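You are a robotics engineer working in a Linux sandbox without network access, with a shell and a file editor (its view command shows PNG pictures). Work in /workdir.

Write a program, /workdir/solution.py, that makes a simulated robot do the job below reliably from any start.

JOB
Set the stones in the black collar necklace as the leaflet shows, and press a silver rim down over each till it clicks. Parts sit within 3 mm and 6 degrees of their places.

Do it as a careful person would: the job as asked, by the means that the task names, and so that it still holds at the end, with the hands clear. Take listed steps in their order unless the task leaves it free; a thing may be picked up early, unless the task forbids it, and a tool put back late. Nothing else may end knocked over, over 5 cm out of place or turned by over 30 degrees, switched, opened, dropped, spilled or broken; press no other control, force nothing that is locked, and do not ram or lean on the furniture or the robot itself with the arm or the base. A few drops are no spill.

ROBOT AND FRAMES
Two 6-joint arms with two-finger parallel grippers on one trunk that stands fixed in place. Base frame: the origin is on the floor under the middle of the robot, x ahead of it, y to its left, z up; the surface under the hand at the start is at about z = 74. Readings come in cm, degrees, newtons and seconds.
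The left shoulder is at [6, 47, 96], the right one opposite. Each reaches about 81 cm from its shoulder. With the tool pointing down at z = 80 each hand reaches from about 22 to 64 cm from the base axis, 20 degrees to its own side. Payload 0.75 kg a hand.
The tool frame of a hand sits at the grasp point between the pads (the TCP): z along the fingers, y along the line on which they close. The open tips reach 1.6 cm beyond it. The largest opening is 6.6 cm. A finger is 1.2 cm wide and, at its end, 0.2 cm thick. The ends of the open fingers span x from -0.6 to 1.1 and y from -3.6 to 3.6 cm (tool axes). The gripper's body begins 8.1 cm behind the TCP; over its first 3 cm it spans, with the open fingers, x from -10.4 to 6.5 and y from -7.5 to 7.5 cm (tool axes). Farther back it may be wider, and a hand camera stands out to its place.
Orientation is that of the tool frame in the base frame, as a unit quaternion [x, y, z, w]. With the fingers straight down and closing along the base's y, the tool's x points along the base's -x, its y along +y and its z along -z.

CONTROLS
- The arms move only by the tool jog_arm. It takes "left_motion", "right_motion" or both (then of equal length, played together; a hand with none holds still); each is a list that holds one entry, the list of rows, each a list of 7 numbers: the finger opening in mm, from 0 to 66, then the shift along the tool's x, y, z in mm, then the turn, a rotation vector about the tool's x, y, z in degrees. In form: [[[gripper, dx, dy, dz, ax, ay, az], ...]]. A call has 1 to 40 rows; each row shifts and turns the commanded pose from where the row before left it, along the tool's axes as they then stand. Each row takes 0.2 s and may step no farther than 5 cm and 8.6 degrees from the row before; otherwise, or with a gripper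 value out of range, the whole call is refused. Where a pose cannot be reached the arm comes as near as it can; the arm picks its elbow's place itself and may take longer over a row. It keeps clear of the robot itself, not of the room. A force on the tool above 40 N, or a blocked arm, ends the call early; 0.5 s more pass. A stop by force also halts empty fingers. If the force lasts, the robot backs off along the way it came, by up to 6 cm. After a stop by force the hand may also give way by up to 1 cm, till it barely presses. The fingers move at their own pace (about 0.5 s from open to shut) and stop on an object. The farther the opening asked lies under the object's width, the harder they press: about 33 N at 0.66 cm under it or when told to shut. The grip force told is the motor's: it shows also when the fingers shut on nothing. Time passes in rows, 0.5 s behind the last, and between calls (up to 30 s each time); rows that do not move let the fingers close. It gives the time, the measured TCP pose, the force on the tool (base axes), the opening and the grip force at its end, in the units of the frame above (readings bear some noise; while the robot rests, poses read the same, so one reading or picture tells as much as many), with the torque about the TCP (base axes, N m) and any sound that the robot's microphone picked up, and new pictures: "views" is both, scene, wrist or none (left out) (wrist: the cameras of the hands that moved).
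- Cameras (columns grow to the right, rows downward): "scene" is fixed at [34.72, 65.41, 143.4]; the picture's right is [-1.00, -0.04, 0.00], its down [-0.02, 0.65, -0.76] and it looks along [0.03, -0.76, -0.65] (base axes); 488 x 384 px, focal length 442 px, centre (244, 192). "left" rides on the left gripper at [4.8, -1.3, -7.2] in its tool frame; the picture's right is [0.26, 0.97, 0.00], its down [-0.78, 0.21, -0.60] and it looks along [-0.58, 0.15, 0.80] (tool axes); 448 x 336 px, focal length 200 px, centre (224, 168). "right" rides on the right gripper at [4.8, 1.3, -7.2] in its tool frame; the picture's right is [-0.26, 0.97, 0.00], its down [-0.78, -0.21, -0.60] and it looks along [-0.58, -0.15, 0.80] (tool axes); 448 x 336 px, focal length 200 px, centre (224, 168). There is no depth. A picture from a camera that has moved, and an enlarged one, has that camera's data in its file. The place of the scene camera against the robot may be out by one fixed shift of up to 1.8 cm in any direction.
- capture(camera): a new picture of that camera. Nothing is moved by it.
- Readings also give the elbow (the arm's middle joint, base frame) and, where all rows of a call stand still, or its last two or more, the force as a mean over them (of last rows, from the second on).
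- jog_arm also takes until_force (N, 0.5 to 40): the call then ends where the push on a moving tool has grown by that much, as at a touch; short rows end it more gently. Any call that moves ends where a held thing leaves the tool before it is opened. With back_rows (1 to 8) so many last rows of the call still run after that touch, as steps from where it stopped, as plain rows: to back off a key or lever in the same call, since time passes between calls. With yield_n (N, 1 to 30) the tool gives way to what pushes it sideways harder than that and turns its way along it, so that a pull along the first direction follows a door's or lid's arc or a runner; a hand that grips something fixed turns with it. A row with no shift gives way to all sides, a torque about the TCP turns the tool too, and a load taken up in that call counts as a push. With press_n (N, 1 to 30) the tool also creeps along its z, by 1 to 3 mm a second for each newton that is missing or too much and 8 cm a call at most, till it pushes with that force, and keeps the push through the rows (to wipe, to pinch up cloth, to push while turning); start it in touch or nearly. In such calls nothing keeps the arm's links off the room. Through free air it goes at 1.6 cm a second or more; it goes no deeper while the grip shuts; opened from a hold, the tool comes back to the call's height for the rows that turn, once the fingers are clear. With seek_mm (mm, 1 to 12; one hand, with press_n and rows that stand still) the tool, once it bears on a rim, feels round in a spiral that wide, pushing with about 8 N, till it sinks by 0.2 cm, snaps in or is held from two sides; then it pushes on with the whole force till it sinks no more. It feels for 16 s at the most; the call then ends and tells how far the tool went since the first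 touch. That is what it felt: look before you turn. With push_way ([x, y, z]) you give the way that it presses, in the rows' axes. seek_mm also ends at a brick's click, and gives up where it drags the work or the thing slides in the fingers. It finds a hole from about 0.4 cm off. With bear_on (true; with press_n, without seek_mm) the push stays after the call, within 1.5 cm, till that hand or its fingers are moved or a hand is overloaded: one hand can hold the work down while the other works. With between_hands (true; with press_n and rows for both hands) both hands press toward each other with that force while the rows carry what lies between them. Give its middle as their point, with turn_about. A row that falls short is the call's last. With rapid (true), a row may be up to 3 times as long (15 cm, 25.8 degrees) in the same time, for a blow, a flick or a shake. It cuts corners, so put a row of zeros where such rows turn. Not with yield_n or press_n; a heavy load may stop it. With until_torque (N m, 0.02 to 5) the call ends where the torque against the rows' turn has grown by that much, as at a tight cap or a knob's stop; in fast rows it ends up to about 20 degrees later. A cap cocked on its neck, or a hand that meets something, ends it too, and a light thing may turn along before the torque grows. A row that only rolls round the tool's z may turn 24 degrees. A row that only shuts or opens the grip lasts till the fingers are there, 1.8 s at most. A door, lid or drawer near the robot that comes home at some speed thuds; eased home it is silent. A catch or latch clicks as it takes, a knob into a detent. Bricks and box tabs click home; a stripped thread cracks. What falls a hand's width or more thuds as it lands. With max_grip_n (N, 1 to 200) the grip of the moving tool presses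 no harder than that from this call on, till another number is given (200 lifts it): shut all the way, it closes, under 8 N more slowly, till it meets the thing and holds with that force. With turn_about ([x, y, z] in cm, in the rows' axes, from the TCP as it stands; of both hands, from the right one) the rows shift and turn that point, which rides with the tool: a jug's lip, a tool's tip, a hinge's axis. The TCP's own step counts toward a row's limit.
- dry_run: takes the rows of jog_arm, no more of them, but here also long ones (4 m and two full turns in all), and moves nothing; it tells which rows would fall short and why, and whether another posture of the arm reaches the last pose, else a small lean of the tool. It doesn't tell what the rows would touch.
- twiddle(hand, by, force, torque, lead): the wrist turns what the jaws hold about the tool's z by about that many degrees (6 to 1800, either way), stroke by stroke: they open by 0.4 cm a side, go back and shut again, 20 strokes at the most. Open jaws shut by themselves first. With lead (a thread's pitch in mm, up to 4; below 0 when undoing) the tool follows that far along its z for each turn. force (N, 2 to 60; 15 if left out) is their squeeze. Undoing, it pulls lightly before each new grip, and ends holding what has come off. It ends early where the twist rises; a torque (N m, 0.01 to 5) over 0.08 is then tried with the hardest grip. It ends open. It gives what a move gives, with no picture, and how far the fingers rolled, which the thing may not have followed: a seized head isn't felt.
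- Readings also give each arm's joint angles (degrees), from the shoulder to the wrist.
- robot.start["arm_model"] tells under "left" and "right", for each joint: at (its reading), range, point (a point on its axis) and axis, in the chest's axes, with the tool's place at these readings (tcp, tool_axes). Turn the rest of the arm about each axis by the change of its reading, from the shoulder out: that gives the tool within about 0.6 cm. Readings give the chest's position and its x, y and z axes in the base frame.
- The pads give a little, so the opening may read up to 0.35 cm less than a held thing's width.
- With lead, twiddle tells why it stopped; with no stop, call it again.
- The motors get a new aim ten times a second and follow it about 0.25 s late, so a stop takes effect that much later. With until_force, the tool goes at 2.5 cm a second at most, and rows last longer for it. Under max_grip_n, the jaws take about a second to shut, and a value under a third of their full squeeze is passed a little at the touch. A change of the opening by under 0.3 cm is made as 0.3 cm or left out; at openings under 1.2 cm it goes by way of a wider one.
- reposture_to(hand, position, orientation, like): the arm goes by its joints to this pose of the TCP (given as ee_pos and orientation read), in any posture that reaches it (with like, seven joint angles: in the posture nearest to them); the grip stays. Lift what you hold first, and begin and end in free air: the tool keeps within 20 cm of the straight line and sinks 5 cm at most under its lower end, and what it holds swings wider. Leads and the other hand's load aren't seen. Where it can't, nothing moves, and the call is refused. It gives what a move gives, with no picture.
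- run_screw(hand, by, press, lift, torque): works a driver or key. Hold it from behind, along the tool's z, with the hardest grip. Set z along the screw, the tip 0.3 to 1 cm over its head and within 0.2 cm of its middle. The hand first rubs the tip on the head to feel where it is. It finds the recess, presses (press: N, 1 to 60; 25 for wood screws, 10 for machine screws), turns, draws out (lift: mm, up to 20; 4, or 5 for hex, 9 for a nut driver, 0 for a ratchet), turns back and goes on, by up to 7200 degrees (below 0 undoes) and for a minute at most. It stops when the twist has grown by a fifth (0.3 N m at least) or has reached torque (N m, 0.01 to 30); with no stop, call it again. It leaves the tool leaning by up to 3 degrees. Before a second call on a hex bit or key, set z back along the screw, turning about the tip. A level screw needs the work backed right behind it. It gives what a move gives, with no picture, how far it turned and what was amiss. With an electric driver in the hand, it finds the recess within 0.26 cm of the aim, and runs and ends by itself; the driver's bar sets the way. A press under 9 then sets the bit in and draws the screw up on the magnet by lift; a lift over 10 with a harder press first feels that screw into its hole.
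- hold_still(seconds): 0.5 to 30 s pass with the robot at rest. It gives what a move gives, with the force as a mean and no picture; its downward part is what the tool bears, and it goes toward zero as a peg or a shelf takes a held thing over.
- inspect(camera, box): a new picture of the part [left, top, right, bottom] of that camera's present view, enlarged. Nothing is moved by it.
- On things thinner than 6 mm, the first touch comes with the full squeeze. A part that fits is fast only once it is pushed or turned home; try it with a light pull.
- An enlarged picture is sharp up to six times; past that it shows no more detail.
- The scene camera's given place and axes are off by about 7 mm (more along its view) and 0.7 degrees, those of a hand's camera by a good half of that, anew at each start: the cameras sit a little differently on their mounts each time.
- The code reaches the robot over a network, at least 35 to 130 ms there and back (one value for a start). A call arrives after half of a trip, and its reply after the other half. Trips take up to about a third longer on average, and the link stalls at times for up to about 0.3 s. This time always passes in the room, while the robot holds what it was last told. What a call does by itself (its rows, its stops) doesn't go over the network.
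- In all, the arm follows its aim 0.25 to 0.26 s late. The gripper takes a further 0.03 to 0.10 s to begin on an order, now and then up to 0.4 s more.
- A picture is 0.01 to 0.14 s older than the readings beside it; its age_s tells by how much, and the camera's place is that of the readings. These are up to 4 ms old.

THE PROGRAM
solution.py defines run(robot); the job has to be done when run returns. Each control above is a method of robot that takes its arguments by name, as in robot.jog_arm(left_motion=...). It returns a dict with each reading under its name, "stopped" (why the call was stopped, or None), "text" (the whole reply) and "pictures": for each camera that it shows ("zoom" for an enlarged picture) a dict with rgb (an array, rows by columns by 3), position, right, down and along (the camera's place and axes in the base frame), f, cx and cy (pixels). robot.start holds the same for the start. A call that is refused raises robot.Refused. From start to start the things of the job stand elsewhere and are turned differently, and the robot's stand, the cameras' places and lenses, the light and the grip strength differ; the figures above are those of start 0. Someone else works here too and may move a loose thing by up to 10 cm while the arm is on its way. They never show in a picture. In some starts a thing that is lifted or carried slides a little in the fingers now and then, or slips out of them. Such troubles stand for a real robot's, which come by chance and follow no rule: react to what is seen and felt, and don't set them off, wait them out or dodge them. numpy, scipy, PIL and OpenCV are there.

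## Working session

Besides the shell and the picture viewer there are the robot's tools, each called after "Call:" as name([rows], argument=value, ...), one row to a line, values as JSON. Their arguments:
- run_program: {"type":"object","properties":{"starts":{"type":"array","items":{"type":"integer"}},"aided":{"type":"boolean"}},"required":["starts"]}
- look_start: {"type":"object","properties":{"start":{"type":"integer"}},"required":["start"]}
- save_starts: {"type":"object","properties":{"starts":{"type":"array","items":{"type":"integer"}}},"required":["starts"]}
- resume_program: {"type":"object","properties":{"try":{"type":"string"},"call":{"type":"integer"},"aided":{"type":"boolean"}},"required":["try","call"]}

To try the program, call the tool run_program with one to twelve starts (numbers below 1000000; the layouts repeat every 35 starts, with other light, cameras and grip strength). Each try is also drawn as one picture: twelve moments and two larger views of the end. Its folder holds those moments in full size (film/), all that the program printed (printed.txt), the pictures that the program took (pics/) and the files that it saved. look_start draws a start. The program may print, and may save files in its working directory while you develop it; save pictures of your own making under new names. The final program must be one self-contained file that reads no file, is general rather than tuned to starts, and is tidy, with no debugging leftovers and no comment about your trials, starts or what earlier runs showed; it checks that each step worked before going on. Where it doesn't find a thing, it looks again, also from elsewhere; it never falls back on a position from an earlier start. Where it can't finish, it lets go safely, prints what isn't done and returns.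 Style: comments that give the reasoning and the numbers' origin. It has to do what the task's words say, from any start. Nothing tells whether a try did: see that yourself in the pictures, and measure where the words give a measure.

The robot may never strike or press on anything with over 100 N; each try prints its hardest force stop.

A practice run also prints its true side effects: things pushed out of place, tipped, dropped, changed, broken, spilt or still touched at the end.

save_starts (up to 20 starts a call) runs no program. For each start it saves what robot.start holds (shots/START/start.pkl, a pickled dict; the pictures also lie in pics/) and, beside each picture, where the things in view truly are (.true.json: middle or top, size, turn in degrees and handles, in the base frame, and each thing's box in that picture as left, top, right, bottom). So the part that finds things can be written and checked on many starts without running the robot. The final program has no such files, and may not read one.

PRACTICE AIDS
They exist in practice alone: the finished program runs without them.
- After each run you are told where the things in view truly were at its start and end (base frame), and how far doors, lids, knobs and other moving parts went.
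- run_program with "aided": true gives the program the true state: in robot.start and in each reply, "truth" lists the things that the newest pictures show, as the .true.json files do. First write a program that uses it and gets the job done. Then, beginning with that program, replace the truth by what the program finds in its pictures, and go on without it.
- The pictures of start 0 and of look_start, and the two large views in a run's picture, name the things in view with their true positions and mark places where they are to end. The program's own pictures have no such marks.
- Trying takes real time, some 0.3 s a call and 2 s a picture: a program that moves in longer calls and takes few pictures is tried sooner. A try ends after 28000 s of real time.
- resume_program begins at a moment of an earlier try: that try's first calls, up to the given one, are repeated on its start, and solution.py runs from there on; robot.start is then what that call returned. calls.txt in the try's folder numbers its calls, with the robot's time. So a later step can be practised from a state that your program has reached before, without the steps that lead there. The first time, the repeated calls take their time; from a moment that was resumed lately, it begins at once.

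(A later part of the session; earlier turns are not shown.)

```bash
cd /workdir/dev; cat src/90_main.py; cat xlog.py
```

```text
# ---------------------------------------------------------------- the job
STEPS = 48      # for each kind of part: two that both lie upside down take about fifteen
SURVEY = 9      # steps that a new survey of the whole table counts for
TRIES = 4       # a part that can't be lifted in so many may be a phantom, so everything is looked for anew
PRESSES = 5     # a rim that hasn't clicked after so many is taken off and set anew


class Job(Setter):
    def __init__(self, robot):
        super().__init__(robot)
        self.lost_at = None     # where a part was last known that isn't there any more
        self.reviewed = False   # whether the stones have been seen in their cups since a part was last taken
        self.steps_left = dict.fromkeys(STONES + RIMS, STEPS)

    def open_cups(self, kind):
        """The cups that are ready for a part of this kind, from right to left."""
        room = self.room
        cups = [cup for cup in room.cups if cup.size == kind.size
                and sum(part.cup is cup for part in room.parts) == (0 if kind.hue else 1)]
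        return sorted(cups, key=lambda cup: cup.pose(room.collar)[0][1])

    def unpressed(self, kind):
        return [part for part in self.room.parts if part.kind is kind and kind in RIMS and part.cup and not part.fast]

    def loose(self, kinds):
        """The parts of these kinds that aren't in a cup or on one, the surest first."""
        return sorted((part for part in self.room.parts if part.kind in kinds and not part.cup), key=lambda part: -part.merit)

    def all_seen(self):
        wanted = len(self.room.cups)
        return len(self.loose(STONES)) >= wanted and sum(part.merit > SURE for part in self.loose(RIMS)) >= wanted \
            and len(self.loose(SPARES)) >= len(SPARES)

    def forget(self, part):
        self.room.parts.remove(part)
        if part.kind.hue or part.merit > SURE:
            self.lost_at = part.middle

    def search(self, kind):
        """A part is wanting: it was taken for another size, was moved, has rolled off or was overlooked."""
        while kind in RIMS and not self.loose([kind]):
            doubtful = [part for part in self.loose(RIMS) if not part.examined]
            if not doubtful:
                break
            part = min(doubtful, key=lambda part: (abs(part.kind.size - kind.size), -part.merit))
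            if not self.examine(part):
                self.forget(part)
        if not self.loose([kind]) and self.lost_at is None:
            self.survey_anew(kind)

    def survey_anew(self, kind):
        self.steps_left[kind] -= SURVEY
        for part in self.loose(STONES + RIMS):
            self.room.parts.remove(part)
        self.survey(self.room.collar[0], 60)

    def choose(self, kind):
        """The part to go on with, and its cup."""
        room, cups = self.room, self.open_cups(kind)
        parts = sorted(self.loose([kind])[:len(cups)], key=lambda part: part.middle[1])
        if not parts:
            return None, None
        # What lies on the collar is in the way, so it comes first; else begin on the side of the arm that is out.
        part = next((part for part in parts if room.beside_collar(part.middle) < 0), parts[-1 if self.arm.side == "left" else 0])
        if len(parts) == len(cups) and room.beside_collar(part.middle) > 0:
            return part, cups[parts.index(part)]
        return part, min(cups, key=lambda cup: np.linalg.norm(cup.pose(room.collar)[0] - part.middle))

    def step(self, kind):
        """Bring one part of this kind home, or a step nearer to that."""
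        for rim in self.unpressed(kind):
            if len(rim.stances) < PRESSES:
                return self.press_home(rim)
            rim.cup = None
        # A rim is only put over a stone that is known to be there; but one that lies on the collar would hide it.
        if kind in RIMS and not self.reviewed and all(self.room.beside_collar(rim.middle) > 0 for rim in self.loose(RIMS)):
            self.reviewed = True
            return self.review_stones(False)
        if self.lost_at is not None:
            middle, self.lost_at, count = self.lost_at, None, len(self.loose([kind]))
            self.survey(middle, 13, lambda: sum(part.merit > SURE or bool(kind.hue) for part in self.loose([kind])) > count)
        part, cup = self.choose(kind)
        if part is None:
            return self.search(kind)
        if part.tries == TRIES:
            return self.survey_anew(kind)
        if not part.examined:
            if not self.examine(part):
                return self.forget(part)
            if part.kind is not kind or not part.examined:
                return
        part.tries += 1
        planner = Planner(self.arms, self.room, part, cup)
        if self.pick_up(planner):
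            self.deliver(planner)
        else:
            self.make_room(part)

    def pick_up(self, planner):
        """Says whether there was a way to."""
        plan = planner.best()
        if plan:
            self.reviewed = False
            self.take(planner.part, plan)
            self.lift()
            self.part.tries = 0
        return plan is not None

    def planner_for(self, part):
        """For a part that is only to be laid aside, any cup of its size will do."""
        return Planner(self.arms, self.room, part, next(cup for cup in self.room.cups if cup.size == part.kind.size))

    def make_room(self, part):
        """No hand gets at this part: see if its neighbours are really there, and lay the nearest one aside."""
        def apart(other):
            return np.linalg.norm(other.middle - part.middle)

        neighbours = sorted((other for other in self.loose(STONES + RIMS + SPARES) if 0 < apart(other) < 7), key=apart)
        phantoms = [other for other in neighbours if not other.examined and not self.examine(other)]
        for other in phantoms:
            self.forget(other)
        if phantoms:
            return
        for planner in (self.planner_for(other) for other in neighbours if other.examined and other.kind not in SPARES):
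            if self.pick_up(planner):
                return self.put_aside(planner)
        part.examined = False
        raise Failed(f"there is no way to take the {part.kind.name}")

    def deliver(self, planner):
        """Take the held part to its cup; where this hand can't do that with this hold, lay it down for a better one."""
        for _ in range(3):
            put = planner.into_cup(self.arm, slant_of(self.held[1][:, 2]), grip_point(self.held))
            if put.cost > planner.least + 2 * DETOUR or tip_heights(ORIGIN, self.arm.width, self.held).min() < -.05:
                break
            seat = self.line_up(planner.cup, put.axes, HOVER, CENTRED)
            if seat is not None:
                return self.set_in(planner.cup, seat)
        self.put_aside(planner)

    def put_aside(self, planner):
        put = planner.onto_table(self.arm, slant_of(self.held[1][:, 2]), grip_point(self.held))
        if put.axes is None:
            # No free place suits this hold, so the part goes back to where it came from.
            put = Put(0, self.part.stances[-1], grip_point(self.part.pose), self.part.tilt)
        self.lay_down(put)

    def view_collar(self, distance):
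        middle = compose(self.room.collar, ([-5, 0, CUP_TOP], np.eye(3)))[0]
        return self.look_at(middle, distance, 10, lambda sight, q: steep(sight))

    def review_stones(self, rimmed):
        """See that the bare stones, or those under rims, are still in their cups: at a glance, and in doubt from near."""
        room, picture = self.room, self.view_collar(24)
        fit = track_collar(self.arm, room, picture)
        for part in [part for part in room.parts if part.cup and part.kind.hue and room.rimmed(part.cup) == rimmed]:
            if not good(fit) or colour_miss(picture, part.kind, part.cup.pose(fit.pose), rimmed) > .25:
                point = part.cup.pose(room.collar, 1)[0]
                self.look_at(point, 16, 6, lambda sight, q: steep(sight))
                self.attempt(self.check_seat, part, part.cup)

    def recover(self, why):
        """Get the hand free and empty after a step has failed."""
        arm, part = self.arm, self.part
        fell_at = arm.pose[0]
        if not part:
            arm.grip(max(arm.opening, arm.width + .6))
        if isinstance(why, Halted):
            regain(arm, self.room)
        if part and arm.empty:
            self.release(1)
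            self.room.parts.remove(part)
            self.lost_at = fell_at
        rise(arm, self.room)
        if isinstance(why, CollarLost):
            self.reviewed = False
            self.find_collar()
        if self.part:
            self.put_aside(self.planner_for(part))

    def attempt(self, action, *arguments):
        """Do a step; if it fails, clear up after it. Says whether it went through."""
        try:
            action(*arguments)
            return True
        except Failed as failure:
            why = failure
        for _ in range(3):
            print(f"Trying again: {why}.")
            try:
                self.recover(why)
                break
            except Failed as failure:
                why = failure
        return False

    def next_kind(self):
        """The leaflet's order: the stones from the middle outward, and then the rims in the same way."""
        return next((kind for kind in STONES + RIMS
                     if (self.open_cups(kind) or self.unpressed(kind)) and self.steps_left[kind] > 0), None)

    def work(self):
        if not any(self.attempt(self.get_ready) for _ in range(2)):
            return
        self.attempt(self.survey, self.room.collar[0], 46, self.all_seen, False)
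        while kind := self.next_kind():
            self.steps_left[kind] -= 1
            self.attempt(self.step, kind)
        self.attempt(self.review_stones, True)

    def clear_hands(self):
        """One hand is parked already; the other stands back so far that its fingertips are over 25 cm from the work."""
        if self.part:
            self.let_go(1)
        self.view_collar(36)


def run(robot):
    job = Job(robot)
    job.work()
    job.attempt(job.clear_hands) or job.attempt(job.clear_hands)
    for kind in STONES + RIMS:
        done = sum(part.fast or bool(kind.hue and part.cup) for part in job.room.parts if part.kind is kind)
        wanting = sum(cup.size == kind.size for cup in job.room.cups) - done
        if wanting:
            print(f"Not done: {wanting} x {kind.name}.")
# ---- development logging only
import pickle,time,traceback,functools
np.set_printoptions(suppress=True,precision=2,linewidth=220)
OUT=open('out.txt','w',buffering=1); LOG=[]; JOB=[None]; _print=print
def now(): return max(a.reply['time'] for a in JOB[0].arms) if JOB[0] else 0
def P(*a): _print('%4.0f'%now(),*a,file=OUT)
def print(*a): P('!!',*a); (_print(*a) if a[0].startswith('Not') else None)
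def pack(pic): return dict(shot=dict(jpg=cv2.imencode('.png',pic.rgb)[1],f=pic.focal,cx=pic.centre[0]+.5,cy=pic.centre[1]+.5),pose=pic.pose,free=np.packbits(pic.free),tool=pic.tool,q=pic.q)
def keep(tag,pics,**k):
    LOG.append(dict(tag=tag,t=now(),pics=[pack(p) for p in pics],collar=JOB[0].room.collar,side=JOB[0].arm.side,**k)); return '#%d'%(len(LOG)-1)
def tr(name,pt,r=2.5):
    T=[t for t in JOB[0].arm.reply.get('truth',[]) if t['name'].endswith(name.split()[-1]) and np.linalg.norm(np.array(t['centre'])-pt)<r]
    return ' '.join('<%s %s T%s>'%(t['name'].split()[0],t['centre'],t['tilt']) for t in T)
def wrap(owner,name,after=None,before=None):
    f=getattr(owner,name) if owner else globals()[name]
    @functools.wraps(f)
    def g(*a,**k):
        if before: before(*a,**k)
        r=f(*a,**k)
        if after: after(r,*a,**k)
        return r
    if owner: setattr(owner,name,g)
    else: globals()[name]=g
def fs(f): return '%.2f/%.1f'%(f.matched/max(f.length,.01),f.length)
def ps(p): return '%s %s T%.0f'%(p.kind.name,p.middle.round(1),p.tilt)
wrap(Job,'__init__',lambda r,s,robot: JOB.__setitem__(0,s))
wrap(None,'fit_mount',lambda r,a: r or P('mount failed',a.side))
wrap(None,'search_collar',lambda r,pic,*a: r or P('no collar',keep('nocollar',[pic])))
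wrap(Lookout,'get_ready',lambda r,s: P('ready',s.room.collar[0],*[a.offsets.round(1) for a in s.arms]))
wrap(None,'spot_parts',lambda r,pic,room,mid,oc: keep('tile',[pic],pt=mid))
wrap(Lookout,'survey',lambda r,s,m,rad,*a: P('survey',m,rad,'; '.join('%s %.0f,%.0f T%.0f m%.0f'%(p.kind.name[:2]+p.kind.name.split()[1][:3],*p.middle[:2],p.tilt,p.merit) for p in s.room.parts if not p.cup)))
def _id(r,pics,room,kinds,point,axes,reach,count):
    if len(pics)>1: P(' identify',keep('examine',pics,kinds=[k.name for k in kinds],pt=point,best=(r[0][0].name,[f.pose for f in r[0][1]])),' | '.join('%s T%.0f m%.1f'%(k.name[:6],angle_between(f[0].pose[1][:,2],UP),sum(map(merit,f))) for k,f in r[:3]),*map(fs,r[0][1]))
wrap(None,'identify',_id)
wrap(None,'recognise',lambda r,*a: P('  recognised',r[0].name,'T%.0f lead %.1f'%(angle_between(r[1][0].pose[1][:,2],UP),r[2])))
wrap(Lookout,'examine',lambda r,s,p: P('examined',r,p.examined,ps(p),tr(p.kind.name,p.middle)))
def _plan(r,s):
    if r: P('PLAN',ps(s.part),'cup',s.cup.angle,r.arm.side,'cost %.1f slant %.0f lean %.0f'%(r.cost,slant_of(s.part.axis@r.axes),slant_of(r.axes[2])),'pad',r.pad,'open %.1f'%r.opening)
wrap(Planner,'best',_plan)
CTX=['']
def ctx(n): return lambda *a,**k: CTX.__setitem__(0,n)
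def _refit(r,pic,kind,pose,reach,spread):
    n=keep(CTX[0],[pic],kind=kind.name,fit=r.pose,prior=pose); d=twist_between(pose,r.pose)
    if CTX[0]=='face': PU.append('(%.2f)'%(r.matched/max(r.length,.01)))
    elif CTX[0]!='watch': P('  refit',CTX[0],n,fs(r),d[:3],'%.1f'%angle_between(pose[1][:,2],r.pose[1][:,2]))
    else:
        st=align(pic,lambda at: kind.outline(at,pic.pose[0]),pose,[.01]*3+[.1]*3,[1.5]); W[:]=[n,fs(st),fs(r),'%.2f %.0f'%(np.linalg.norm(d[:3]),angle_between(pose[1][:,2],r.pose[1][:,2]))]
W=[]
wrap(None,'refit',_refit)
wrap(Setter,'take',lambda r,s,p,pl: P('  took w %.2f'%(s.arm.width-2*p.kind.radius),'off pad',grip_point(s.held)-pl.pad,'tipgap %.2f'%tip_heights(ORIGIN,s.arm.width,s.held).min()),ctx('take'))
wrap(Setter,'lift',lambda r,s: P('  lifted',*W,'tipgap %.2f'%tip_heights(ORIGIN,s.arm.width,s.held).min()),ctx('lift'))
H=[None]
wrap(Setter,'watch_hold',lambda r,s,pic: (s.held is not H[0] or not r) and P('  HOLD slid',s.held is not H[0],'known',r,*W),lambda s,pic:(ctx('watch')(),H.__setitem__(0,s.held)))
CUP=[None]
def _track(r,arm,room,pic):
    s=JOB[0]
    if CUP[0]: P('   over',*(W if s.part else [keep('overp',[pic],pt=CUP[0].pose(r.pose)[0])]),'collar',fs(r),relative(CUP[0].pose(r.pose),compose(pic.tool,s.held))[0])
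    else: P('   collar',fs(r),twist_between(room.collar,r.pose))
wrap(None,'track_collar',_track)
wrap(Setter,'line_up',lambda *a: CUP.__setitem__(0,None),lambda s,cup,*a: CUP.__setitem__(0,cup))
wrap(Job,'recover',None,lambda *a: CUP.__setitem__(0,None))
PU=[]; P0=[None]
def _push(r,a,n,anchor):
    d=a.pose[0]-P0[0]; PU.append('%d:z%.2f,xy%.2f,F%.0f/%.0f%s'%(n,d[2],np.hypot(*d[:2]),np.hypot(*a.force[:2]),a.force[2],' SNAP'*a.clicked))
wrap(Arm,'push',_push,lambda a,n,anchor: PU or P0.__setitem__(0,a.pose[0]))
PK=['']
GOAL=[None]
wrap(Setter,'press',None,lambda s,*a: (GOAL.__setitem__(0,a[1]),PU.clear(),PK.__setitem__(0,'grip' if s.part else 'tips')))
wrap(Setter,'off_middle',lambda r,s,rim: (PU.append('y%.2f'%r),r>ON_FACE and P('!! OFF FACE %.2f'%r,'#%d'%(len(LOG)-1),'clicked',s.arm.clicked)),ctx('face'))
_send=Arm.send
def send(a,*x,**k):
    try: return _send(a,*x,**k)
    except Halted as e: P('  HALT',str(e)[:90],a.force,'heard',a.reply.get('heard'),a.pose[0]); raise
Arm.send=send
wrap(Setter,'press',lambda r,s,rim,goal: P('  press',PK[0],rim.fast,'landed',P0[0]-goal,*PU,tr('rim',rim.pose[0],2)))
wrap(None,'pressing',lambda r,arms,room,rim,out: P('PRESS',rim.kind.name,'cup',rim.cup.angle,r and '%s lean %.0f cost %.1f'%(r.arm.side,slant_of(r.axes[2]),r.cost)))
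wrap(None,'colour_miss',lambda r,pic,k,pose,*a: P('   colour %.2f'%r,k.name,keep('colour',[pic],kind=k.name,fit=pose,prior=pose)))
wrap(None,'framed',lambda r,*a: r or P('   NOT FRAMED'))
wrap(Setter,'sits_in',lambda r,s,pic,k,cup: P('  SITS',r,k.name,tr(k.name,cup.pose(s.room.collar)[0],1.5)),ctx('sits'))
class Abort(Exception): pass
FAILS=[0]
def _budget(s,*a):
    if FAILS[0]>MAXFAIL or now()>MAXTIME: raise Abort('budget')
MAXFAIL,MAXTIME=14,2200
wrap(Job,'step',None,_budget)
wrap(Job,'make_room',None,lambda s,p: P('!! MAKE ROOM',ps(p)))
wrap(Job,'recover',None,lambda *a: FAILS.__setitem__(0,FAILS[0]+1))
wrap(Setter,'lay_down',lambda r,s,put: P('  laid',tr('stone',put.spot),tr('rim',put.spot)),lambda s,put: P('  LAY',put.spot,'tilt',put.tilt,'lean %.0f'%slant_of(put.axes[2]),'cost %.1f'%put.cost))
wrap(None,'way_to',lambda r,arm,room,goal: r is None and P('  NOWAY',arm.side,arm.q,goal,'head',room.headroom(arm.pose).round(2),room.headroom(forward(arm.side,goal+arm.offsets)).round(2),'leaflet',room.leaflet,'off',arm.offsets))
import io,base64
KINDS={k.name:k for k in STONES+SPARES+RIMS}; STATES={}
def snapshot(s,*a):
    class Pk(pickle.Pickler):
        def persistent_id(self,o): return o.name if isinstance(o,Kind) else 'robot' if o is s.robot else None
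    def slim(d): return {k:v for k,v in d.items() if k not in('reply','full_view')}|dict(reply=dict(time=d['reply']['time']),full_view={k:v for k,v in d['full_view'].items() if k!='rgb'})
    f=io.BytesIO(); Pk(f).dump(dict(arms=[slim(a.__dict__) for a in s.arms],arm=s.arms.index(s.arm),room=s.room.__dict__|dict(cups=[c.__dict__ for c in s.room.cups],parts=[p.__dict__|dict(cup=p.cup and s.room.cups.index(p.cup)) for p in s.room.parts]),lost=s.lost_at))
    STATES[CALLS[0]]=f.getvalue(); P('STEP call',CALLS[0])
def restore(robot,blob):
    class Up(pickle.Unpickler):
        def persistent_load(self,n): return robot if n=='robot' else KINDS[n]
    d=Up(io.BytesIO(base64.b64decode(blob))).load(); s=Job.__new__(Job); JOB[0]=s; s.robot=robot; s.arms=[]
    for a in d['arms']:
        arm=Arm.__new__(Arm); arm.__dict__.update(a); arm.full_view['rgb']=np.zeros((336,448,3)); s.arms.append(arm)
    s.arm=s.arms[d['arm']]; s.room=room=Room(d['room']['collar']); room.leaflet=d['room']['leaflet']; room.board=d['room'].get('board',room.collar)
    room.parts=[Part(**{k:v for k,v in p.items() if k not in('upright','sights')}|dict(cup=None if p['cup'] is None else room.cups[p['cup']])) for p in d['room']['parts']]
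    s.part=s.held=None; s.vain_looks=[]; s.reviewed=False; s.steps_left=dict.fromkeys(STONES+RIMS,STEPS); s.lost_at=d['lost']; return s
wrap(Job,'step',None,snapshot)
CALLS=[0]; RESUME=None
class Counting:
    def __init__(s,r): s.r=r; s.start=r.start; s.Refused=r.Refused
    def __getattr__(s,n):
        def f(**k):
            CALLS[0]+=1; return getattr(s.r,n)(**k)
        return f
_run=run
def go_on(job):
    while kind:=job.next_kind(): job.steps_left[kind]-=1; job.attempt(job.step,kind)
    job.attempt(job.review_stones,True); job.attempt(job.clear_hands)
def run(robot):
    robot=Counting(robot)
    try:
        if RESUME: CALLS[0]=RESUME[0]; go_on(restore(robot,RESUME[1]))
        else: _run(robot)
        P('END')
    except Abort: P('ABORT'); _print('abort')
    except BaseException: P(traceback.format_exc()); raise
    finally: pickle.dump(LOG,open('log.pkl','wb')); pickle.dump(STATES,open('states.pkl','wb'))
```

```bash
cd /workdir; ls runs/051_start160 | head; awk '$1>=690 && $1<=880' runs/051_start160/out.txt | cut -c1-330
```

```text
calls.txt
film
film.png
log.pkl
out.txt
pics
printed.txt
solution.py
states.pkl
 690    over #146 0.75/24.8 0.79/25.0 0.10 1 collar 0.81/21.9 [ 0.01 -0.08  0.75]
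 704   press grip False landed [0.09 0.15 0.14] 3:z-0.01,xy0.01,F8/8 7:z-0.03,xy0.02,F4/13 3:z-0.02,xy0.03,F10/8 
 704    collar 0.80/25.8 [ 0.25 -0.06 -0.01 -0.34 -0.6  -0.57]
 704   refit sits #147 0.73/27.7 [ 0.08 -0.02  0.23] 3.5
 704   SITS True large rim 
 704 STEP call 443
 704 PRESS large rim cup 0 right lean 21 cost 1.4
 705    over #148 collar 0.78/39.9 [ 0.01 -0.27  3.4 ]
 707    over #149 collar 0.77/37.0 [ 0.21 -0.04  1.99]
 708    over #150 collar 0.73/35.3 [-0.23 -0.15  1.28]
 710    over #151 collar 0.75/35.7 [-0.14 -0.    1.33]
 711    over #152 collar 0.77/35.8 [-0.09 -0.04  1.38]
 711   SHARES 1 1
 728   press tips False landed [0.13 0.15 0.22] 3:z-0.03,xy0.02,F3/8 (0.63) y0.07 10:z-0.07,xy0.06,F8/16 (0.60) y0.07 16:z-0.13,xy0.12,F5/18 (0.63) y0.06 21:z-0.13,xy0.15,F10/25 (0.64) y0.05 25:z-0.12,xy0.16,F12/30 (0.62) y0.05 28:z-0.10,xy0.26,F7/31 (0.64) y0.07 
 728    collar 0.91/24.7 [-0.07 -0.03 -0.    0.09  0.18  0.76]
 728   refit sits #159 0.74/25.3 [-0.02  0.04  0.08] 2.0
 728   SITS True large rim 
 728 !! Trying again: the large rim didn't click.
 729 STEP call 472
 729 PRESS large rim cup 0 right lean 9 cost 1.7
 731    over #160 collar 0.83/49.5 [0.07 0.01 3.56]
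 733    over #161 collar 0.81/45.8 [0.04 0.08 1.92]
 734    over #162 collar 0.85/43.7 [-0.18 -0.18  1.26]
 735    over #163 collar 0.83/44.8 [-0.02  0.01  1.45]
 735   SHARES 0.4 0.55
 745   HALT stopped in row 5 (right hand): the force on the tool passed its limit at 40 N (the reading [-2.  -2.4  2.3] heard None [44.55 -4.89 78.08]
 749   press tips False landed [0.09 0.1  0.17] 3:z-0.01,xy0.03,F3/8 (0.64) y0.09 10:z-0.04,xy0.04,F4/16 (0.63) y0.09 16:z-0.04,xy0.05,F8/25 (0.65) y0.09 21:z-0.05,xy0.04,F11/30 (0.64) y0.08 (0.64) y0.12 
 749    collar 0.89/28.1 [ 0.04  0.01 -0.07  0.07  0.01 -0.22]
 749   refit sits #169 0.75/28.5 [0.04 0.06 0.22] 2.4
 749   SITS True large rim 
 749 !! Trying again: the large rim didn't click.
 751 STEP call 496
 751 PRESS large rim cup 0 right lean 15 cost 1.8
 753    over #170 collar 0.82/59.8 [-0.35 -0.25  1.86]
 755    over #171 collar 0.82/61.2 [-0.06  0.01  1.87]
 756    over #172 collar 0.84/60.7 [0.01 0.06 1.49]
 756   SHARES 1 1
 767   HALT stopped in row 5 (right hand): the force on the tool passed its limit at 41 N (the reading [-1.1 -0.7  2.1] heard None [44.58 -5.31 78.11]
 771   press tips False landed [ 0.1  -0.06  0.21] 3:z-0.04,xy0.05,F13/8 (0.59) y0.08 10:z-0.04,xy0.02,F14/16 (0.59) y0.05 16:z-0.03,xy0.09,F18/22 (0.58) y0.02 21:z-0.02,xy0.13,F7/26 (0.57) y0.06 25:z-0.02,xy0.14,F14/32 (0.57) y0.06 (0.58) y0.05 
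 771    collar 0.85/42.6 [ 0.01 -0.02 -0.09  0.22  0.09  0.41]
 771   refit sits #179 0.71/25.7 [ 0.01 -0.03  0.2 ] 2.8
 771   SITS True large rim 
 771 !! Trying again: the large rim didn't click.
 774 STEP call 520
 774 PRESS large rim cup 0 right lean -9 cost 1.7
 776    over #180 collar 0.68/67.1 [-0.31 -0.39  1.68]
 778    over #181 collar 0.69/72.5 [-0.01 -0.02  1.9 ]
 779    over #182 collar 0.69/69.3 [0.   0.01 1.57]
 779   SHARES 0.25 0.2
 791   HALT stopped in row 5 (right hand): the force on the tool passed its limit at 40 N (the reading [-2.9 -2.1  0.5] heard None [45.05 -5.08 78.22]
 794   press tips False landed [0.04 0.02 0.22] 3:z-0.07,xy0.04,F3/6 (0.55) y0.03 10:z-0.07,xy0.03,F2/16 (0.57) y0.03 16:z-0.07,xy0.06,F17/23 (0.55) y0.02 21:z-0.06,xy0.10,F24/26 (0.54) y0.01 25:z-0.05,xy0.12,F11/29 (0.52) y0.02 (0.54) y0.01 
 794    collar 0.79/58.7 [ 0.03 -0.01  0.04 -0.2  -0.49  0.13]
 794   refit sits #189 0.76/29.7 [-0.08  0.    0.22] 0.8
 794   SITS True large rim 
 794 !! Trying again: the large rim didn't click.
 796 STEP call 544
 796 PRESS large rim cup 0 right lean -9 cost 1.6
 798    over #190 collar 0.72/75.5 [-0.2  -0.09  2.26]
 800    over #191 collar 0.69/75.4 [-0.07  0.01  1.99]
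 801    over #192 collar 0.69/75.7 [ 0.08 -0.    1.65]
 802    over #193 collar 0.69/75.1 [0.06 0.   1.58]
 802   SHARES 0.25 0.2
 819   press tips False landed [-0.01 -0.    0.16] 3:z-0.00,xy0.01,F16/7 (0.56) y0.01 10:z-0.00,xy0.02,F6/16 (0.54) y0.01 16:z-0.00,xy0.03,F7/22 (0.55) y0.01 21:z-0.01,xy0.04,F1/28 (0.56) y0.01 25:z-0.01,xy0.04,F4/32 (0.56) y0.01 28:z-0.01,xy0.05,F9/38 (0.56) y0.01 
 819    collar 0.76/51.6 [-0.03  0.02  0.02  0.05 -0.15 -0.04]
 819   refit sits #200 0.71/29.8 [-0.05 -0.01  0.19] 1.1
 819   SITS True large rim 
 819 !! Trying again: the large rim didn't click.
 821 STEP call 571
 827  identify #201 large  T0 m17.6 | tiny r T180 m6.8 | tiny r T1 m0.8 0.69/29.2 0.71/29.7
 827   recognised large rim T0 lead 10.8
 827 examined True True large rim [44.5 -4.9 76. ] T0 
 827 PLAN large rim [44.5 -4.9 76. ] T0 cup 0 left cost 3.8 slant 30 lean 30 pad [-0.   0.   1.4] open 4.6
 839   refit take #202 0.74/27.6 [-0.    0.13  0.05] 0.4
 840   refit take #203 0.69/28.1 [ 0.02  0.04 -0.04] 0.5
 844   took w -0.08 off pad [-0.17  0.   -0.07] tipgap 0.28
 850   refit lift #204 0.74/25.2 [ 0.02 -0.07  0.03] 0.7
 850   lifted #205 0.74/25.3 0.74/25.3 0.01 1 tipgap 0.23
 851    over #206 0.74/25.3 0.74/25.3 0.01 1 collar 0.38/28.2 [0.58 1.06 3.2 ]
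 851 !! Trying again: the collar isn't where it was.
 854 no collar #207
 857 no collar #208
 860 no collar #209
 864 no collar #210
 864 !! Trying again: the collar is not to be seen.
 864   LAY [30.   10.   74.38] tilt 0 lean 30 cost 14.8
 873   HALT stopped in row 3 (left hand): the held thing left the tool; the commanded pose is now the  [ 0.5  0.  -1. ] heard None [30.08  9.49 76.7 ]
 873 !! Trying again: stopped in row 3 (left hand): the held thing left the tool; the commanded pose is now the measured one.
 877 STEP call 602
```

```bash
cd /workdir; awk '$1>=325 && $1<=480' runs/051_start154/out.txt | cut -c1-250; echo ....; awk '$1>=985 && $1<=1160' runs/051_start154/out.txt | cut -c1-250
```

```text
 325  identify #63 tiny b T0 m8.8 | tiny b T180 m5.9 | tiny b T22 m1.3 0.76/11.2 0.81/11.6
 325   recognised tiny blue stone T0 lead 7.6
 325 examined True True tiny blue stone [25.5 14.  74.3] T0 
 325 PLAN tiny blue stone [25.5 14.  74.3] T0 cup -73.95 right cost 4.0 slant 30 lean 30 pad [-0.   0.   1.4] open 2.8
 331   refit take #64 0.89/10.8 [-0.08  0.    0.  ] 0.5
 333   refit take #65 0.87/9.9 [ 0.03 -0.02  0.05] 0.8
 338   took w -0.13 off pad [-0.11  0.    0.09] tipgap 0.38
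 342   refit lift #66 0.94/6.8 [ 0.01 -0.05 -0.12] 0.2
 342   lifted #67 0.93/6.8 0.94/6.7 0.01 0 tipgap 0.50
 345    over #68 0.84/6.7 0.86/6.8 0.10 1 collar 0.91/28.1 [ 0.07 -0.05  3.73]
 347    over #69 0.83/6.7 0.86/6.9 0.09 1 collar 0.88/29.1 [-0.11 -0.02  1.25]
 348    over #70 0.86/6.6 0.86/6.6 0.04 1 collar 0.87/29.6 [0.01 0.05 0.76]
 354    collar 0.81/27.3 [-0.01 -0.02  0.08 -0.01 -0.46 -0.7 ]
 354    colour 0.07 tiny blue stone #71
 354   SITS True tiny blue stone 
 354 STEP call 221
 365  identify #72 tiny b T1 m8.8 | tiny b T178 m6.0 | tiny b T134 m1.7 0.80/11.5 0.78/11.1
 365   recognised tiny blue stone T1 lead 7.4
 365 examined True True tiny blue stone [59.5 18.4 75.4] T0 
 365 PLAN tiny blue stone [59.5 18.4 75.4] T0 cup 73.95 left cost 2.7 slant 27 lean 27 pad [-0.   0.   1.4] open 2.8
 371   refit take #73 0.00/5.8 [ 1.18  1.94 -0.07] 0.0
 371 !! Trying again: the tiny blue stone isn't where it was.
 373 STEP call 229
 379 examined False False tiny blue stone [59.5 18.4 75.4] T0 
 379 STEP call 231
 384 survey [59.54 18.41 75.36] 13 meyel 41,19 T176 m5; smgre 54,24 T8 m4; merim 38,-2 T11 m11; tirim 38,-8 T16 m6; larim 36,-14 T22 m8; merim 46,-26 T2 m9; larim 44,-28 T62 m3; tirim 43,-33 T3 m6; smrim 47,-15 T2 m7; smrim 59,-23 T2 m10; larim 60,-2
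 392  identify #75 tiny b T1 m9.0 | tiny b T179 m7.5 | tiny b T35 m1.3 0.79/11.5 0.79/11.5
 392   recognised tiny blue stone T1 lead 7.5
 392 examined True True tiny blue stone [55.5 21.9 75.4] T0 
 392 PLAN tiny blue stone [55.5 21.9 75.4] T0 cup 73.95 left cost 3.2 slant 24 lean 24 pad [0.02 0.   1.4 ] open 2.8
 398   refit take #76 0.80/10.4 [-0.04  0.06  0.3 ] 0.5
 400   refit take #77 0.85/10.0 [-0.02  0.03  0.04] 0.1
 406   took w -0.15 off pad [ 0.03  0.   -0.04] tipgap 0.20
 409   refit lift #78 0.84/6.5 [-0.   -0.03 -0.  ] 0.7
 409   lifted #79 0.84/6.4 0.85/6.4 0.02 1 tipgap 0.19
 412    over #80 0.74/6.4 0.77/6.4 0.05 1 collar 0.76/25.6 [-0.32 -0.13  3.38]
 413    over #81 0.72/6.4 0.69/6.5 0.12 0 collar 0.82/26.6 [0.08 0.01 1.31]
 415    over #82 0.75/6.4 0.75/6.4 0.02 2 collar 0.80/27.6 [-0.01 -0.07  0.78]
 421    collar 0.73/25.3 [ 0.19  0.14  0.06 -0.37  0.11  2.81]
 421    colour 0.24 tiny blue stone #83
 421   SITS False tiny blue stone 
 423    collar 0.62/28.3 [-0.09 -0.3   0.06 -0.42 -0.02 -0.7 ]
 423    colour 0.32 tiny blue stone #84
 423   SITS False tiny blue stone 
 423 !! Trying again: the tiny blue stone doesn't sit right.
 425 STEP call 261
 433  identify #85 tiny b T3 m5.3 | tiny b T179 m4.0 | tiny b T29 m2.6 0.65/11.3 0.62/11.6
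 433   recognised tiny blue stone T3 lead 2.3
 433 examined True True tiny blue stone [50.2  8.1 75.9] T3 
 433 PLAN tiny blue stone [50.2  8.1 75.9] T3 cup 73.95 left cost 1.9 slant 24 lean 27 pad [-0.12  0.    1.56] open 2.8
 439   refit take #86 0.70/10.4 [-0.11  0.01  0.55] 3.4
 441   refit take #87 0.66/10.8 [ 0.03 -0.   -0.1 ] 5.1
 446 !! Trying again: what the fingers hold isn't as wide as the tiny blue stone.
 451 STEP call 275
 459  identify #88 tiny b T5 m4.3 | tiny b T174 m3.4 | tiny b T14 m2.5 0.55/10.9 0.64/11.1
 459   recognised tiny blue stone T5 lead 1.7
 459 examined True True tiny blue stone [50.1  8.  76.1] T5 
 459 PLAN tiny blue stone [50.1  8.  76.1] T5 cup 73.95 left cost 3.1 slant 27 lean 22 pad [-0.04  0.    1.44] open 2.8
 465   refit take #89 0.71/9.3 [0.02 0.09 0.05] 0.4
 467   refit take #90 0.72/10.0 [0.09 0.01 0.22] 4.8
 472   took w -0.12 off pad [-0.06  0.    0.05] tipgap 0.38
 475   refit lift #91 0.73/6.5 [ 0.03 -0.08 -0.17] 1.0
 475   lifted #92 0.73/6.5 0.74/6.9 0.04 1 tipgap 0.54
 477    over #93 0.71/6.5 0.71/6.8 0.11 1 collar 0.70/25.3 [ 0.26 -0.36  3.78]
 479    over #94 0.80/6.8 0.81/6.8 0.06 2 collar 0.68/26.1 [ 0.21 -0.14  1.61]
 480    over #95 0.86/6.5 0.84/6.5 0.02 1 collar 0.67/27.1 [-0.37 -0.01  0.57]
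....
 985   refit take #245 0.69/18.6 [0.02 0.03 0.02] 0.7
 992   took w -0.06 off pad [0.01 0.   0.01] tipgap 0.26
 995   refit lift #246 0.69/15.4 [-0.02  0.03  0.02] 0.8
 995   lifted #247 0.69/15.5 0.69/15.3 0.05 3 tipgap 0.23
1005    over #248 0.65/15.5 0.69/15.5 0.17 5 collar 0.68/22.7 [-0.05 -0.12  3.86]
1007    over #249 0.63/15.5 0.68/15.2 0.19 4 collar 0.70/19.9 [0.04 0.01 2.47]
1010    over #250 0.70/15.3 0.69/15.1 0.23 3 collar 0.66/18.8 [ 0.04 -0.09  0.72]
1011    over #251 0.65/15.5 0.67/15.3 0.18 3 collar 0.69/18.9 [ 0.03 -0.16  0.78]
1012    over #252 0.65/15.6 0.69/15.4 0.21 3 collar 0.72/18.4 [ 0.13 -0.1   1.15]
1014    over #253 0.71/15.3 0.69/15.4 0.18 3 collar 0.72/17.9 [-0.05  0.12  0.66]
1015    over #254 0.66/15.7 0.68/15.4 0.18 3 collar 0.67/18.6 [ 0.04 -0.08  0.8 ]
1029   press grip False landed [ 0.12 -0.14  0.33] 3:z-0.05,xy0.00,F2/6 7:z-0.06,xy0.04,F5/11 3:z-0.08,xy0.01,F6/9 
1029    collar 0.79/33.4 [ 0.2   0.14  0.16  0.24 -0.28 -0.02]
1029   refit sits #255 0.69/19.0 [ 0.11 -0.38 -0.02] 2.3
1029   SITS False tiny rim 
1032    collar 0.66/52.3 [ 0.01 -0.22  0.2  -0.53  0.2  -0.12]
1032   refit sits #256 0.74/18.2 [ 0.13 -0.4   0.08] 0.9
1032   SITS False tiny rim 
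1032 !! Trying again: the tiny rim doesn't sit right.
1034 STEP call 704
1042  identify #257 tiny r T11 m7.2 | small  T14 m-1.5 | tiny r T121 m-2.7 0.62/16.9 0.59/18.3
1042   recognised tiny rim T11 lead 8.7
1042 examined True True tiny rim [50.3  7.8 76.3] T11 
1042 PLAN tiny rim [50.3  7.8 76.3] T11 cup 73.95 left cost 6.3 slant 33 lean 23 pad [-0.   0.   1.4] open 3.6
1049   refit take #258 0.70/18.6 [ 0.05 -0.1   0.18] 1.8
1051   refit take #259 0.67/18.6 [ 0.03  0.09 -0.03] 1.6
1058 !! Trying again: what the fingers hold isn't as wide as the tiny rim.
1062 STEP call 719
1070  identify #260 tiny r T28 m3.1 | tiny r T140 m1.2 | small  T150 m0.6 0.40/18.6 0.55/19.8
1070   recognised tiny rim T28 lead 2.7
1070 examined True False tiny rim [50.4  8.5 76.3] T28 
1070 STEP call 723
1082  identify #261 tiny r T20 m3.4 | tiny r T28 m-0.3 | tiny r T11 m-1.2 0.52/16.3 0.47/19.7
1082   recognised tiny rim T20 lead 5.1
1082 examined True False tiny rim [50.3  8.5 76.1] T20 
1082 STEP call 727
1092  identify #262 tiny r T25 m2.2 | tiny r T16 m-0.5 | small  T17 m-1.5 0.49/19.4 0.44/14.4
1092   recognised tiny rim T25 lead 3.6
1092 examined False False tiny rim [50.5  8.6 76. ] T25 
1092 STEP call 731
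1098    collar 0.78/104.9 [ 0.03 -0.16  0.2  -0.58  0.28 -1.09]
1098    colour inf tiny blue stone #263
1100    collar 0.78/41.9 [-0.04 -0.05  0.33 -0.12  0.42 -1.1 ]
1100    colour inf tiny blue stone #264
1100   SITS False tiny blue stone 
1101    collar 0.76/41.9 [-0.01 -0.01  0.28 -0.18  0.58 -0.  ]
1101    colour inf tiny blue stone #265
1101   SITS False tiny blue stone 
1101 !! Trying again: the tiny blue stone doesn't sit right.
1103 STEP call 739
1117 survey [50.47  8.63 75.97] 13 meyel 41,19 T12 m6; smgre 54,24 T8 m4; larim 44,-28 T62 m3; larim 60,-26 T112 m2; tiblu 50,8 T0 minf; tirim 53,6 T89 m2
1127  identify #271 tiny b T174 m-2.0 | tiny b T12 m-2.0 | tiny b T147 m-2.2 0.26/11.6 0.37/12.0
1127   recognised tiny blue stone T12 lead 0.9
1127 examined False False tiny blue stone [50.2  7.9 75.8] T0 
1127 STEP call 753
1132 survey [50.17  7.91 75.76] 13 meyel 41,19 T12 m6; smgre 54,24 T8 m4; larim 44,-28 T62 m3; larim 60,-26 T112 m2; smrim 53,6 T92 m3; tiblu 51,8 T87 m1
1148 examined False False tiny blue stone [50.6  7.9 75.9] T87 
1148 STEP call 760
```

```bash
cd /workdir/dev; cat src/30_arm.py; cat show.py
```

```text
# ---------------------------------------------------------------- one arm
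# A joint stands still while its aim lies within this many degrees of it (friction over stiffness, measured
# as half the lost motion when the joint is reversed).
FRICTION = np.array([.15, 1.13, .46, .13, .24, .23])
# What the joints may lie off their corrected readings (degrees): the wrist has play that no reading shows.
PLAY = np.array([.1, .1, .1, .4, .4, .4])
STIFFNESS = np.array([43, 265, 227, 10.4, 37, 10.4])  # N m per radian, from the force told against the lag
WIDE = 6.6


class Failed(Exception):
    """A step didn't work."""


class Halted(Failed):
    """A move ended early, so the arm's aim isn't known any more."""


def camera_pose(shot):
    axes = np.array([shot["right"], shot["down"], shot["along"]]).T
    return np.array(shot["position"], float), Rotation.from_matrix(axes).as_matrix()


def sag(side, q):
    """How far (degrees) the weight of the links pulls each joint past its aim; fitted to the readings at rest."""
    reach = np.stack(links(side, q)[:3], -2)[..., :2] - SHOULDER[side][:2]
    shoulder = np.linalg.norm(reach, axis=-1) @ [.0178, .015, .007]
    return shoulder[..., None] * np.eye(6)[1] + .35 * np.eye(6)[2]


class Arm:
    """Poses are true ones as far as they are known: the joints' readings are corrected by self.offsets."""

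    def __init__(self, robot, side):
        self.robot, self.side = robot, side
        self.offsets, self.bias = np.zeros(6), np.zeros(6)
        self.opening, self.clicked = WIDE, False
        self.shares = np.ones(6)
        self.read(robot.start)
        self.full_view = robot.start["pictures"][side]
        self.mount = relative(forward(side, self.q), camera_pose(self.full_view))
        self.aim = self.q - sag(side, self.q)

    def read(self, reply):
        self.reply, self.width = reply, reply[self.side + "_width"]
        self.force = np.array(reply[self.side + "_wrist_force"])
        heard = str(reply.get("heard"))  # a rim snaps as it goes home, and pops if it comes off again
        self.clicked = (self.clicked or "snap" in heard) and "pop" not in heard
        q = np.array(reply[self.side + "_joint angles"])[REAL_JOINTS]
        pose = np.array(reply[self.side + "_ee_pos"]), Rotation.from_quat(reply[self.side + "_orientation"]).as_matrix()
        # Joints and pose are both rounded; weighted by their rounding errors they give the joints more finely.
        weights = 1 / np.array([.004] * 3 + [.033] * 3)
        system = np.vstack([jacobian(self.side, q) * weights[:, None], np.eye(6) / .03])
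        misses = np.r_[twist_between(forward(self.side, q), pose) * weights, np.zeros(6)]
        self.q = q + np.linalg.lstsq(system, misses, rcond=None)[0]

    @property
    def pose(self):
        return forward(self.side, self.q + self.offsets)

    @property
    def empty(self):
        """Whether the fingers have shut as far as they were told."""
        return self.width < self.opening + .25

    @property
    def lag(self):
        """How far each joint's aim pulls ahead of it."""
        return self.aim + sag(self.side, self.q) - self.bias - self.q

    def joints_for(self, pose):
        return inverse(self.side, *pose) - self.offsets

    def restart(self, q):
        """Go by the joints; unlike rows, this tells the robot its aim outright."""
        position, axes = forward(self.side, q)
        self.read(self.robot.reposture_to(hand=self.side, position=position.tolist(), like=np.insert(q, 2, 0).tolist(),
                                          orientation=Rotation.from_matrix(axes).as_quat().tolist()))
        self.aim = q

    def send(self, aims, **options):
        """Take the aim through these joint angles, one row each unless a row would be too long."""
        rows, last = [], self.aim
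        for aim in aims:
            for n in range(1, 99):
                position, axes = forward(self.side, np.linspace(last, aim, n + 1))
                shifts = np.einsum("nji,nj->ni", axes[:-1], np.diff(position, axis=0)) * 10
                turns = rotation_vector(np.swapaxes(axes[:-1], 1, 2) @ axes[1:])
                if np.linalg.norm(shifts, axis=1).max() < 49 and np.linalg.norm(turns, axis=1).max() < 8.5:
                    break
            rows += np.c_[np.full(n, self.opening * 10), shifts, turns].tolist()
            last = aim
        for first in range(0, len(rows), 40):
            self.read(self.robot.jog_arm(**{self.side + "_motion": [rows[first:first + 40]]}, **options))
            why = self.reply["stopped"] or next((key for key in self.reply if "out of reach" in key), None)
            if why:
                self.aim = self.q.copy()
                raise Halted(why)
        self.aim = last

    def follow(self, path):
        """Run along these joint angles, each joint's aim leading by its friction. Ends within some mm."""
        steps = np.diff(np.vstack([self.q, path]), axis=0)
        lead = np.empty_like(path)
        last = np.clip(self.lag, -FRICTION, FRICTION)
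        for i, step in enumerate(steps):
            lead[i] = last = np.where(abs(step) > .01, np.sign(step) * FRICTION, last)
        aims = path - sag(self.side, path) + lead + self.bias * [0, 1, 0, 0, 0, 0]
        # At rest no joint is left pulling, or it would creep on; only the shoulder stays ready to go down.
        rest = aims[-1] - lead[-1] + FRICTION * [0, .7, 0, 0, 0, 0]
        self.send([*aims, aims[-1], aims[-1], rest])
        self.bias = np.where(abs(steps[-1]) > .01, aims[-1] + sag(self.side, self.q) - self.q - lead[-1], self.bias)

    def ease(self, goal, touching=False, pace=.25):
        """Bring the TCP straight to a near goal. The commanded orientation has coarse steps, so it is left as it is;
        the shift is chosen such that the joints which friction lets go of take the TCP there."""
        way = goal - self.pose[0]
        moves = jacobian(self.side, self.q + self.offsets)[:3]
        position, axes = forward(self.side, self.aim)
        per_shift = np.linalg.inv(jacobian(self.side, self.aim))[:, :3]
        lag, before = self.lag, self.q
        rows = int(np.linalg.norm(way) / pace) + 1
        moved, aims = np.zeros(6), []
        for row in range(1, rows + 1):
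            shift = np.zeros(3)
            for _ in range(150):
                pull = lag + per_shift @ shift
                slide = pull - np.clip(pull, -FRICTION, FRICTION)
                miss = way * row / rows - moves @ (moved + slide)
                if miss @ miss < .01 ** 2:
                    break
                shift += .4 * miss
            lag, moved, position = pull - slide, moved + slide, position + shift
            aims.append(inverse(self.side, position, axes))
        self.send([*aims, aims[-1]])
        if touching:
            return
        # A joint that moved is at the edge of its friction, and none can be past it.
        lag = np.where(abs(self.q - before) > .04 + .2 * FRICTION * [0, .2, 1, 0, 0, 0],
                       np.sign(self.q - before) * FRICTION, np.clip(self.lag, -FRICTION, FRICTION))
        self.bias += .6 * (self.lag - lag)

    def push(self, newtons, anchor):
        """Set each joint's pull such that the fingertips press straight down with about that force. The joints that
        could take them sideways are drawn back to the anchor's angles, or the loose board would creep along."""
        motion = jacobian(self.side, self.q + self.offsets)
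        lever = motion[2] + np.cross(np.radians(motion[3:].T), self.pose[1][:, 2] * TIP_Z)[:, 2]
        pulls = np.degrees(-newtons * np.degrees(lever) / 100 / STIFFNESS) * self.shares
        # The shoulder has to slide for the force to rise, and its friction grows with the load.
        pulls[1] = 1.3 * pulls[1] + FRICTION[1]
        self.send([*self.aim + np.outer([.35, .7, 1, 1, 1], pulls - self.lag + (anchor - self.q) * [1, 0, 0, 1, 1, 1])])

    def relax(self):
        """Take all pull off the joints, so that the hand doesn't spring when it lets go."""
        for _ in range(2):
            self.send([*self.aim + np.outer([.5, 1, 1], FRICTION * [0, .3, 0, 0, 0, 0] - self.lag)])

    def grip(self, opening):
        self.opening = min(opening, WIDE)
        self.send([self.aim] * 3)

    def look(self, point, half_height, margin=.08):
        """An enlarged picture that shows at least so many cm round the point, the fingers masked with that margin."""
        full = self.full_view
        size = np.array(full["rgb"].shape[1::-1])
        local = relative(compose(self.pose, self.mount), (point, np.eye(3)))[0]
        # Past six times there is no more detail.
        half = size / 2 * np.clip(half_height * full["f"] / local[2] / (size[1] / 2), 1 / 6, 1)
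        middle = np.clip(local[:2] / local[2] * full["f"] + [full["cx"], full["cy"]], half, size - half)
        box = np.round(np.r_[middle - half, middle + half]).astype(int).tolist()
        shot = self.robot.inspect(camera=self.side, box=box)["pictures"]["zoom"]
        # The camera's told place is out by a shift that doesn't turn with the hand, so it is taken from the joints.
        tool = self.pose
        picture = Picture(shot, compose(tool, self.mount))
        picture.q, picture.tool = self.q, tool
        if margin:
            for side in (1, -1):
                corners = np.vstack([finger_section(side, self.width, back, margin) for back in (0, 7)])
                picture.block(corners @ tool[1].T + tool[0])
        return picture

    def doubt(self, point):
        """Covariance of the pose in which a thing at that point is seen, from the play in the joints."""
        motion = jacobian(self.side, self.q)
        motion[:3] += np.cross(np.radians(motion[3:].T), point - self.pose[0]).T
        return motion @ np.diag(PLAY ** 2) @ motion.T + np.diag([.03 ** 2] * 3 + [.1 ** 2] * 3)
import sys
from vis import *
from mont import mont
# show.py run half cols ids...   (half=0: whole picture; negative: no overlay)
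ims=[]; half=float(sys.argv[2]); L=load(sys.argv[1])
for a in sys.argv[4:]:
    if '_' in a: L=load(a); continue
    e=L[int(a)]
    for i,pp in enumerate(e['pics']):
        p=unpack(pp); outs=[]; pt=e.get('pt')
        if 'fit' in e: outs=[K[e['kind']].outline(e['fit'],p.pose[0])]; pt=grip_point(e['fit'])
        if 'best' in e: outs=[K[e['best'][0]].outline(e['best'][1][i],p.pose[0])]; pt=grip_point(e['best'][1][i])
        s=3 if half else 1; im=draw(p,outs if half>=0 else [],s)
        if half: im=around(im,p,pt,abs(half),s)
        cv2.putText(im,a+e['tag'],(3,14),0,.5,(255,255,0),1); ims.append(im)
mont(ims,int(sys.argv[3]),'m.png',1)
```

```bash
cd /workdir; sed -n 432,475p runs/051_start160/calls.txt | cut -c1-260; grep -c "" runs/051_start160/calls.txt; grep -il "snap" runs/051_start160/*; ls runs/051_start160/pics | wc -l; ls runs/051_start160/pics | sed -n 300,310p
```

```text
432 689.8 s jog_arm
433 689.9 s inspect
434 691.3 s jog_arm
435 692.8 s jog_arm
436 694.4 s jog_arm
437 696.0 s jog_arm
438 697.8 s jog_arm
439 698.9 s jog_arm
440 700.1 s jog_arm
441 701.8 s jog_arm
442 703.6 s jog_arm
443 703.7 s inspect
444 705.1 s jog_arm
445 705.2 s inspect
446 706.8 s jog_arm
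447 706.9 s inspect
448 708.3 s jog_arm
449 708.3 s inspect
450 709.5 s jog_arm
451 709.6 s inspect
452 710.6 s jog_arm
453 710.6 s inspect
454 711.9 s jog_arm
455 713.4 s jog_arm
456 713.5 s inspect
457 715.1 s jog_arm
458 715.1 s inspect
459 716.7 s jog_arm
460 716.8 s inspect
461 718.4 s jog_arm
462 718.5 s inspect
463 720.1 s jog_arm
464 720.2 s inspect
465 721.8 s jog_arm
466 722.9 s jog_arm
467 724.1 s jog_arm
468 724.2 s inspect
469 725.8 s jog_arm
470 727.5 s jog_arm
471 727.6 s inspect
472 729.0 s jog_arm
473 731.0 s jog_arm
474 731.1 s inspect
475 732.7 s jog_arm
650
runs/051_start160/solution.py
496
453_zoom.png
455_zoom.json
455_zoom.png
457_zoom.json
457_zoom.png
464_zoom.json
464_zoom.png
466_zoom.json
466_zoom.png
468_zoom.json
468_zoom.pnggrep: runs/051_start160/film: Is a directory
grep: runs/051_start160/pics: Is a directory
```

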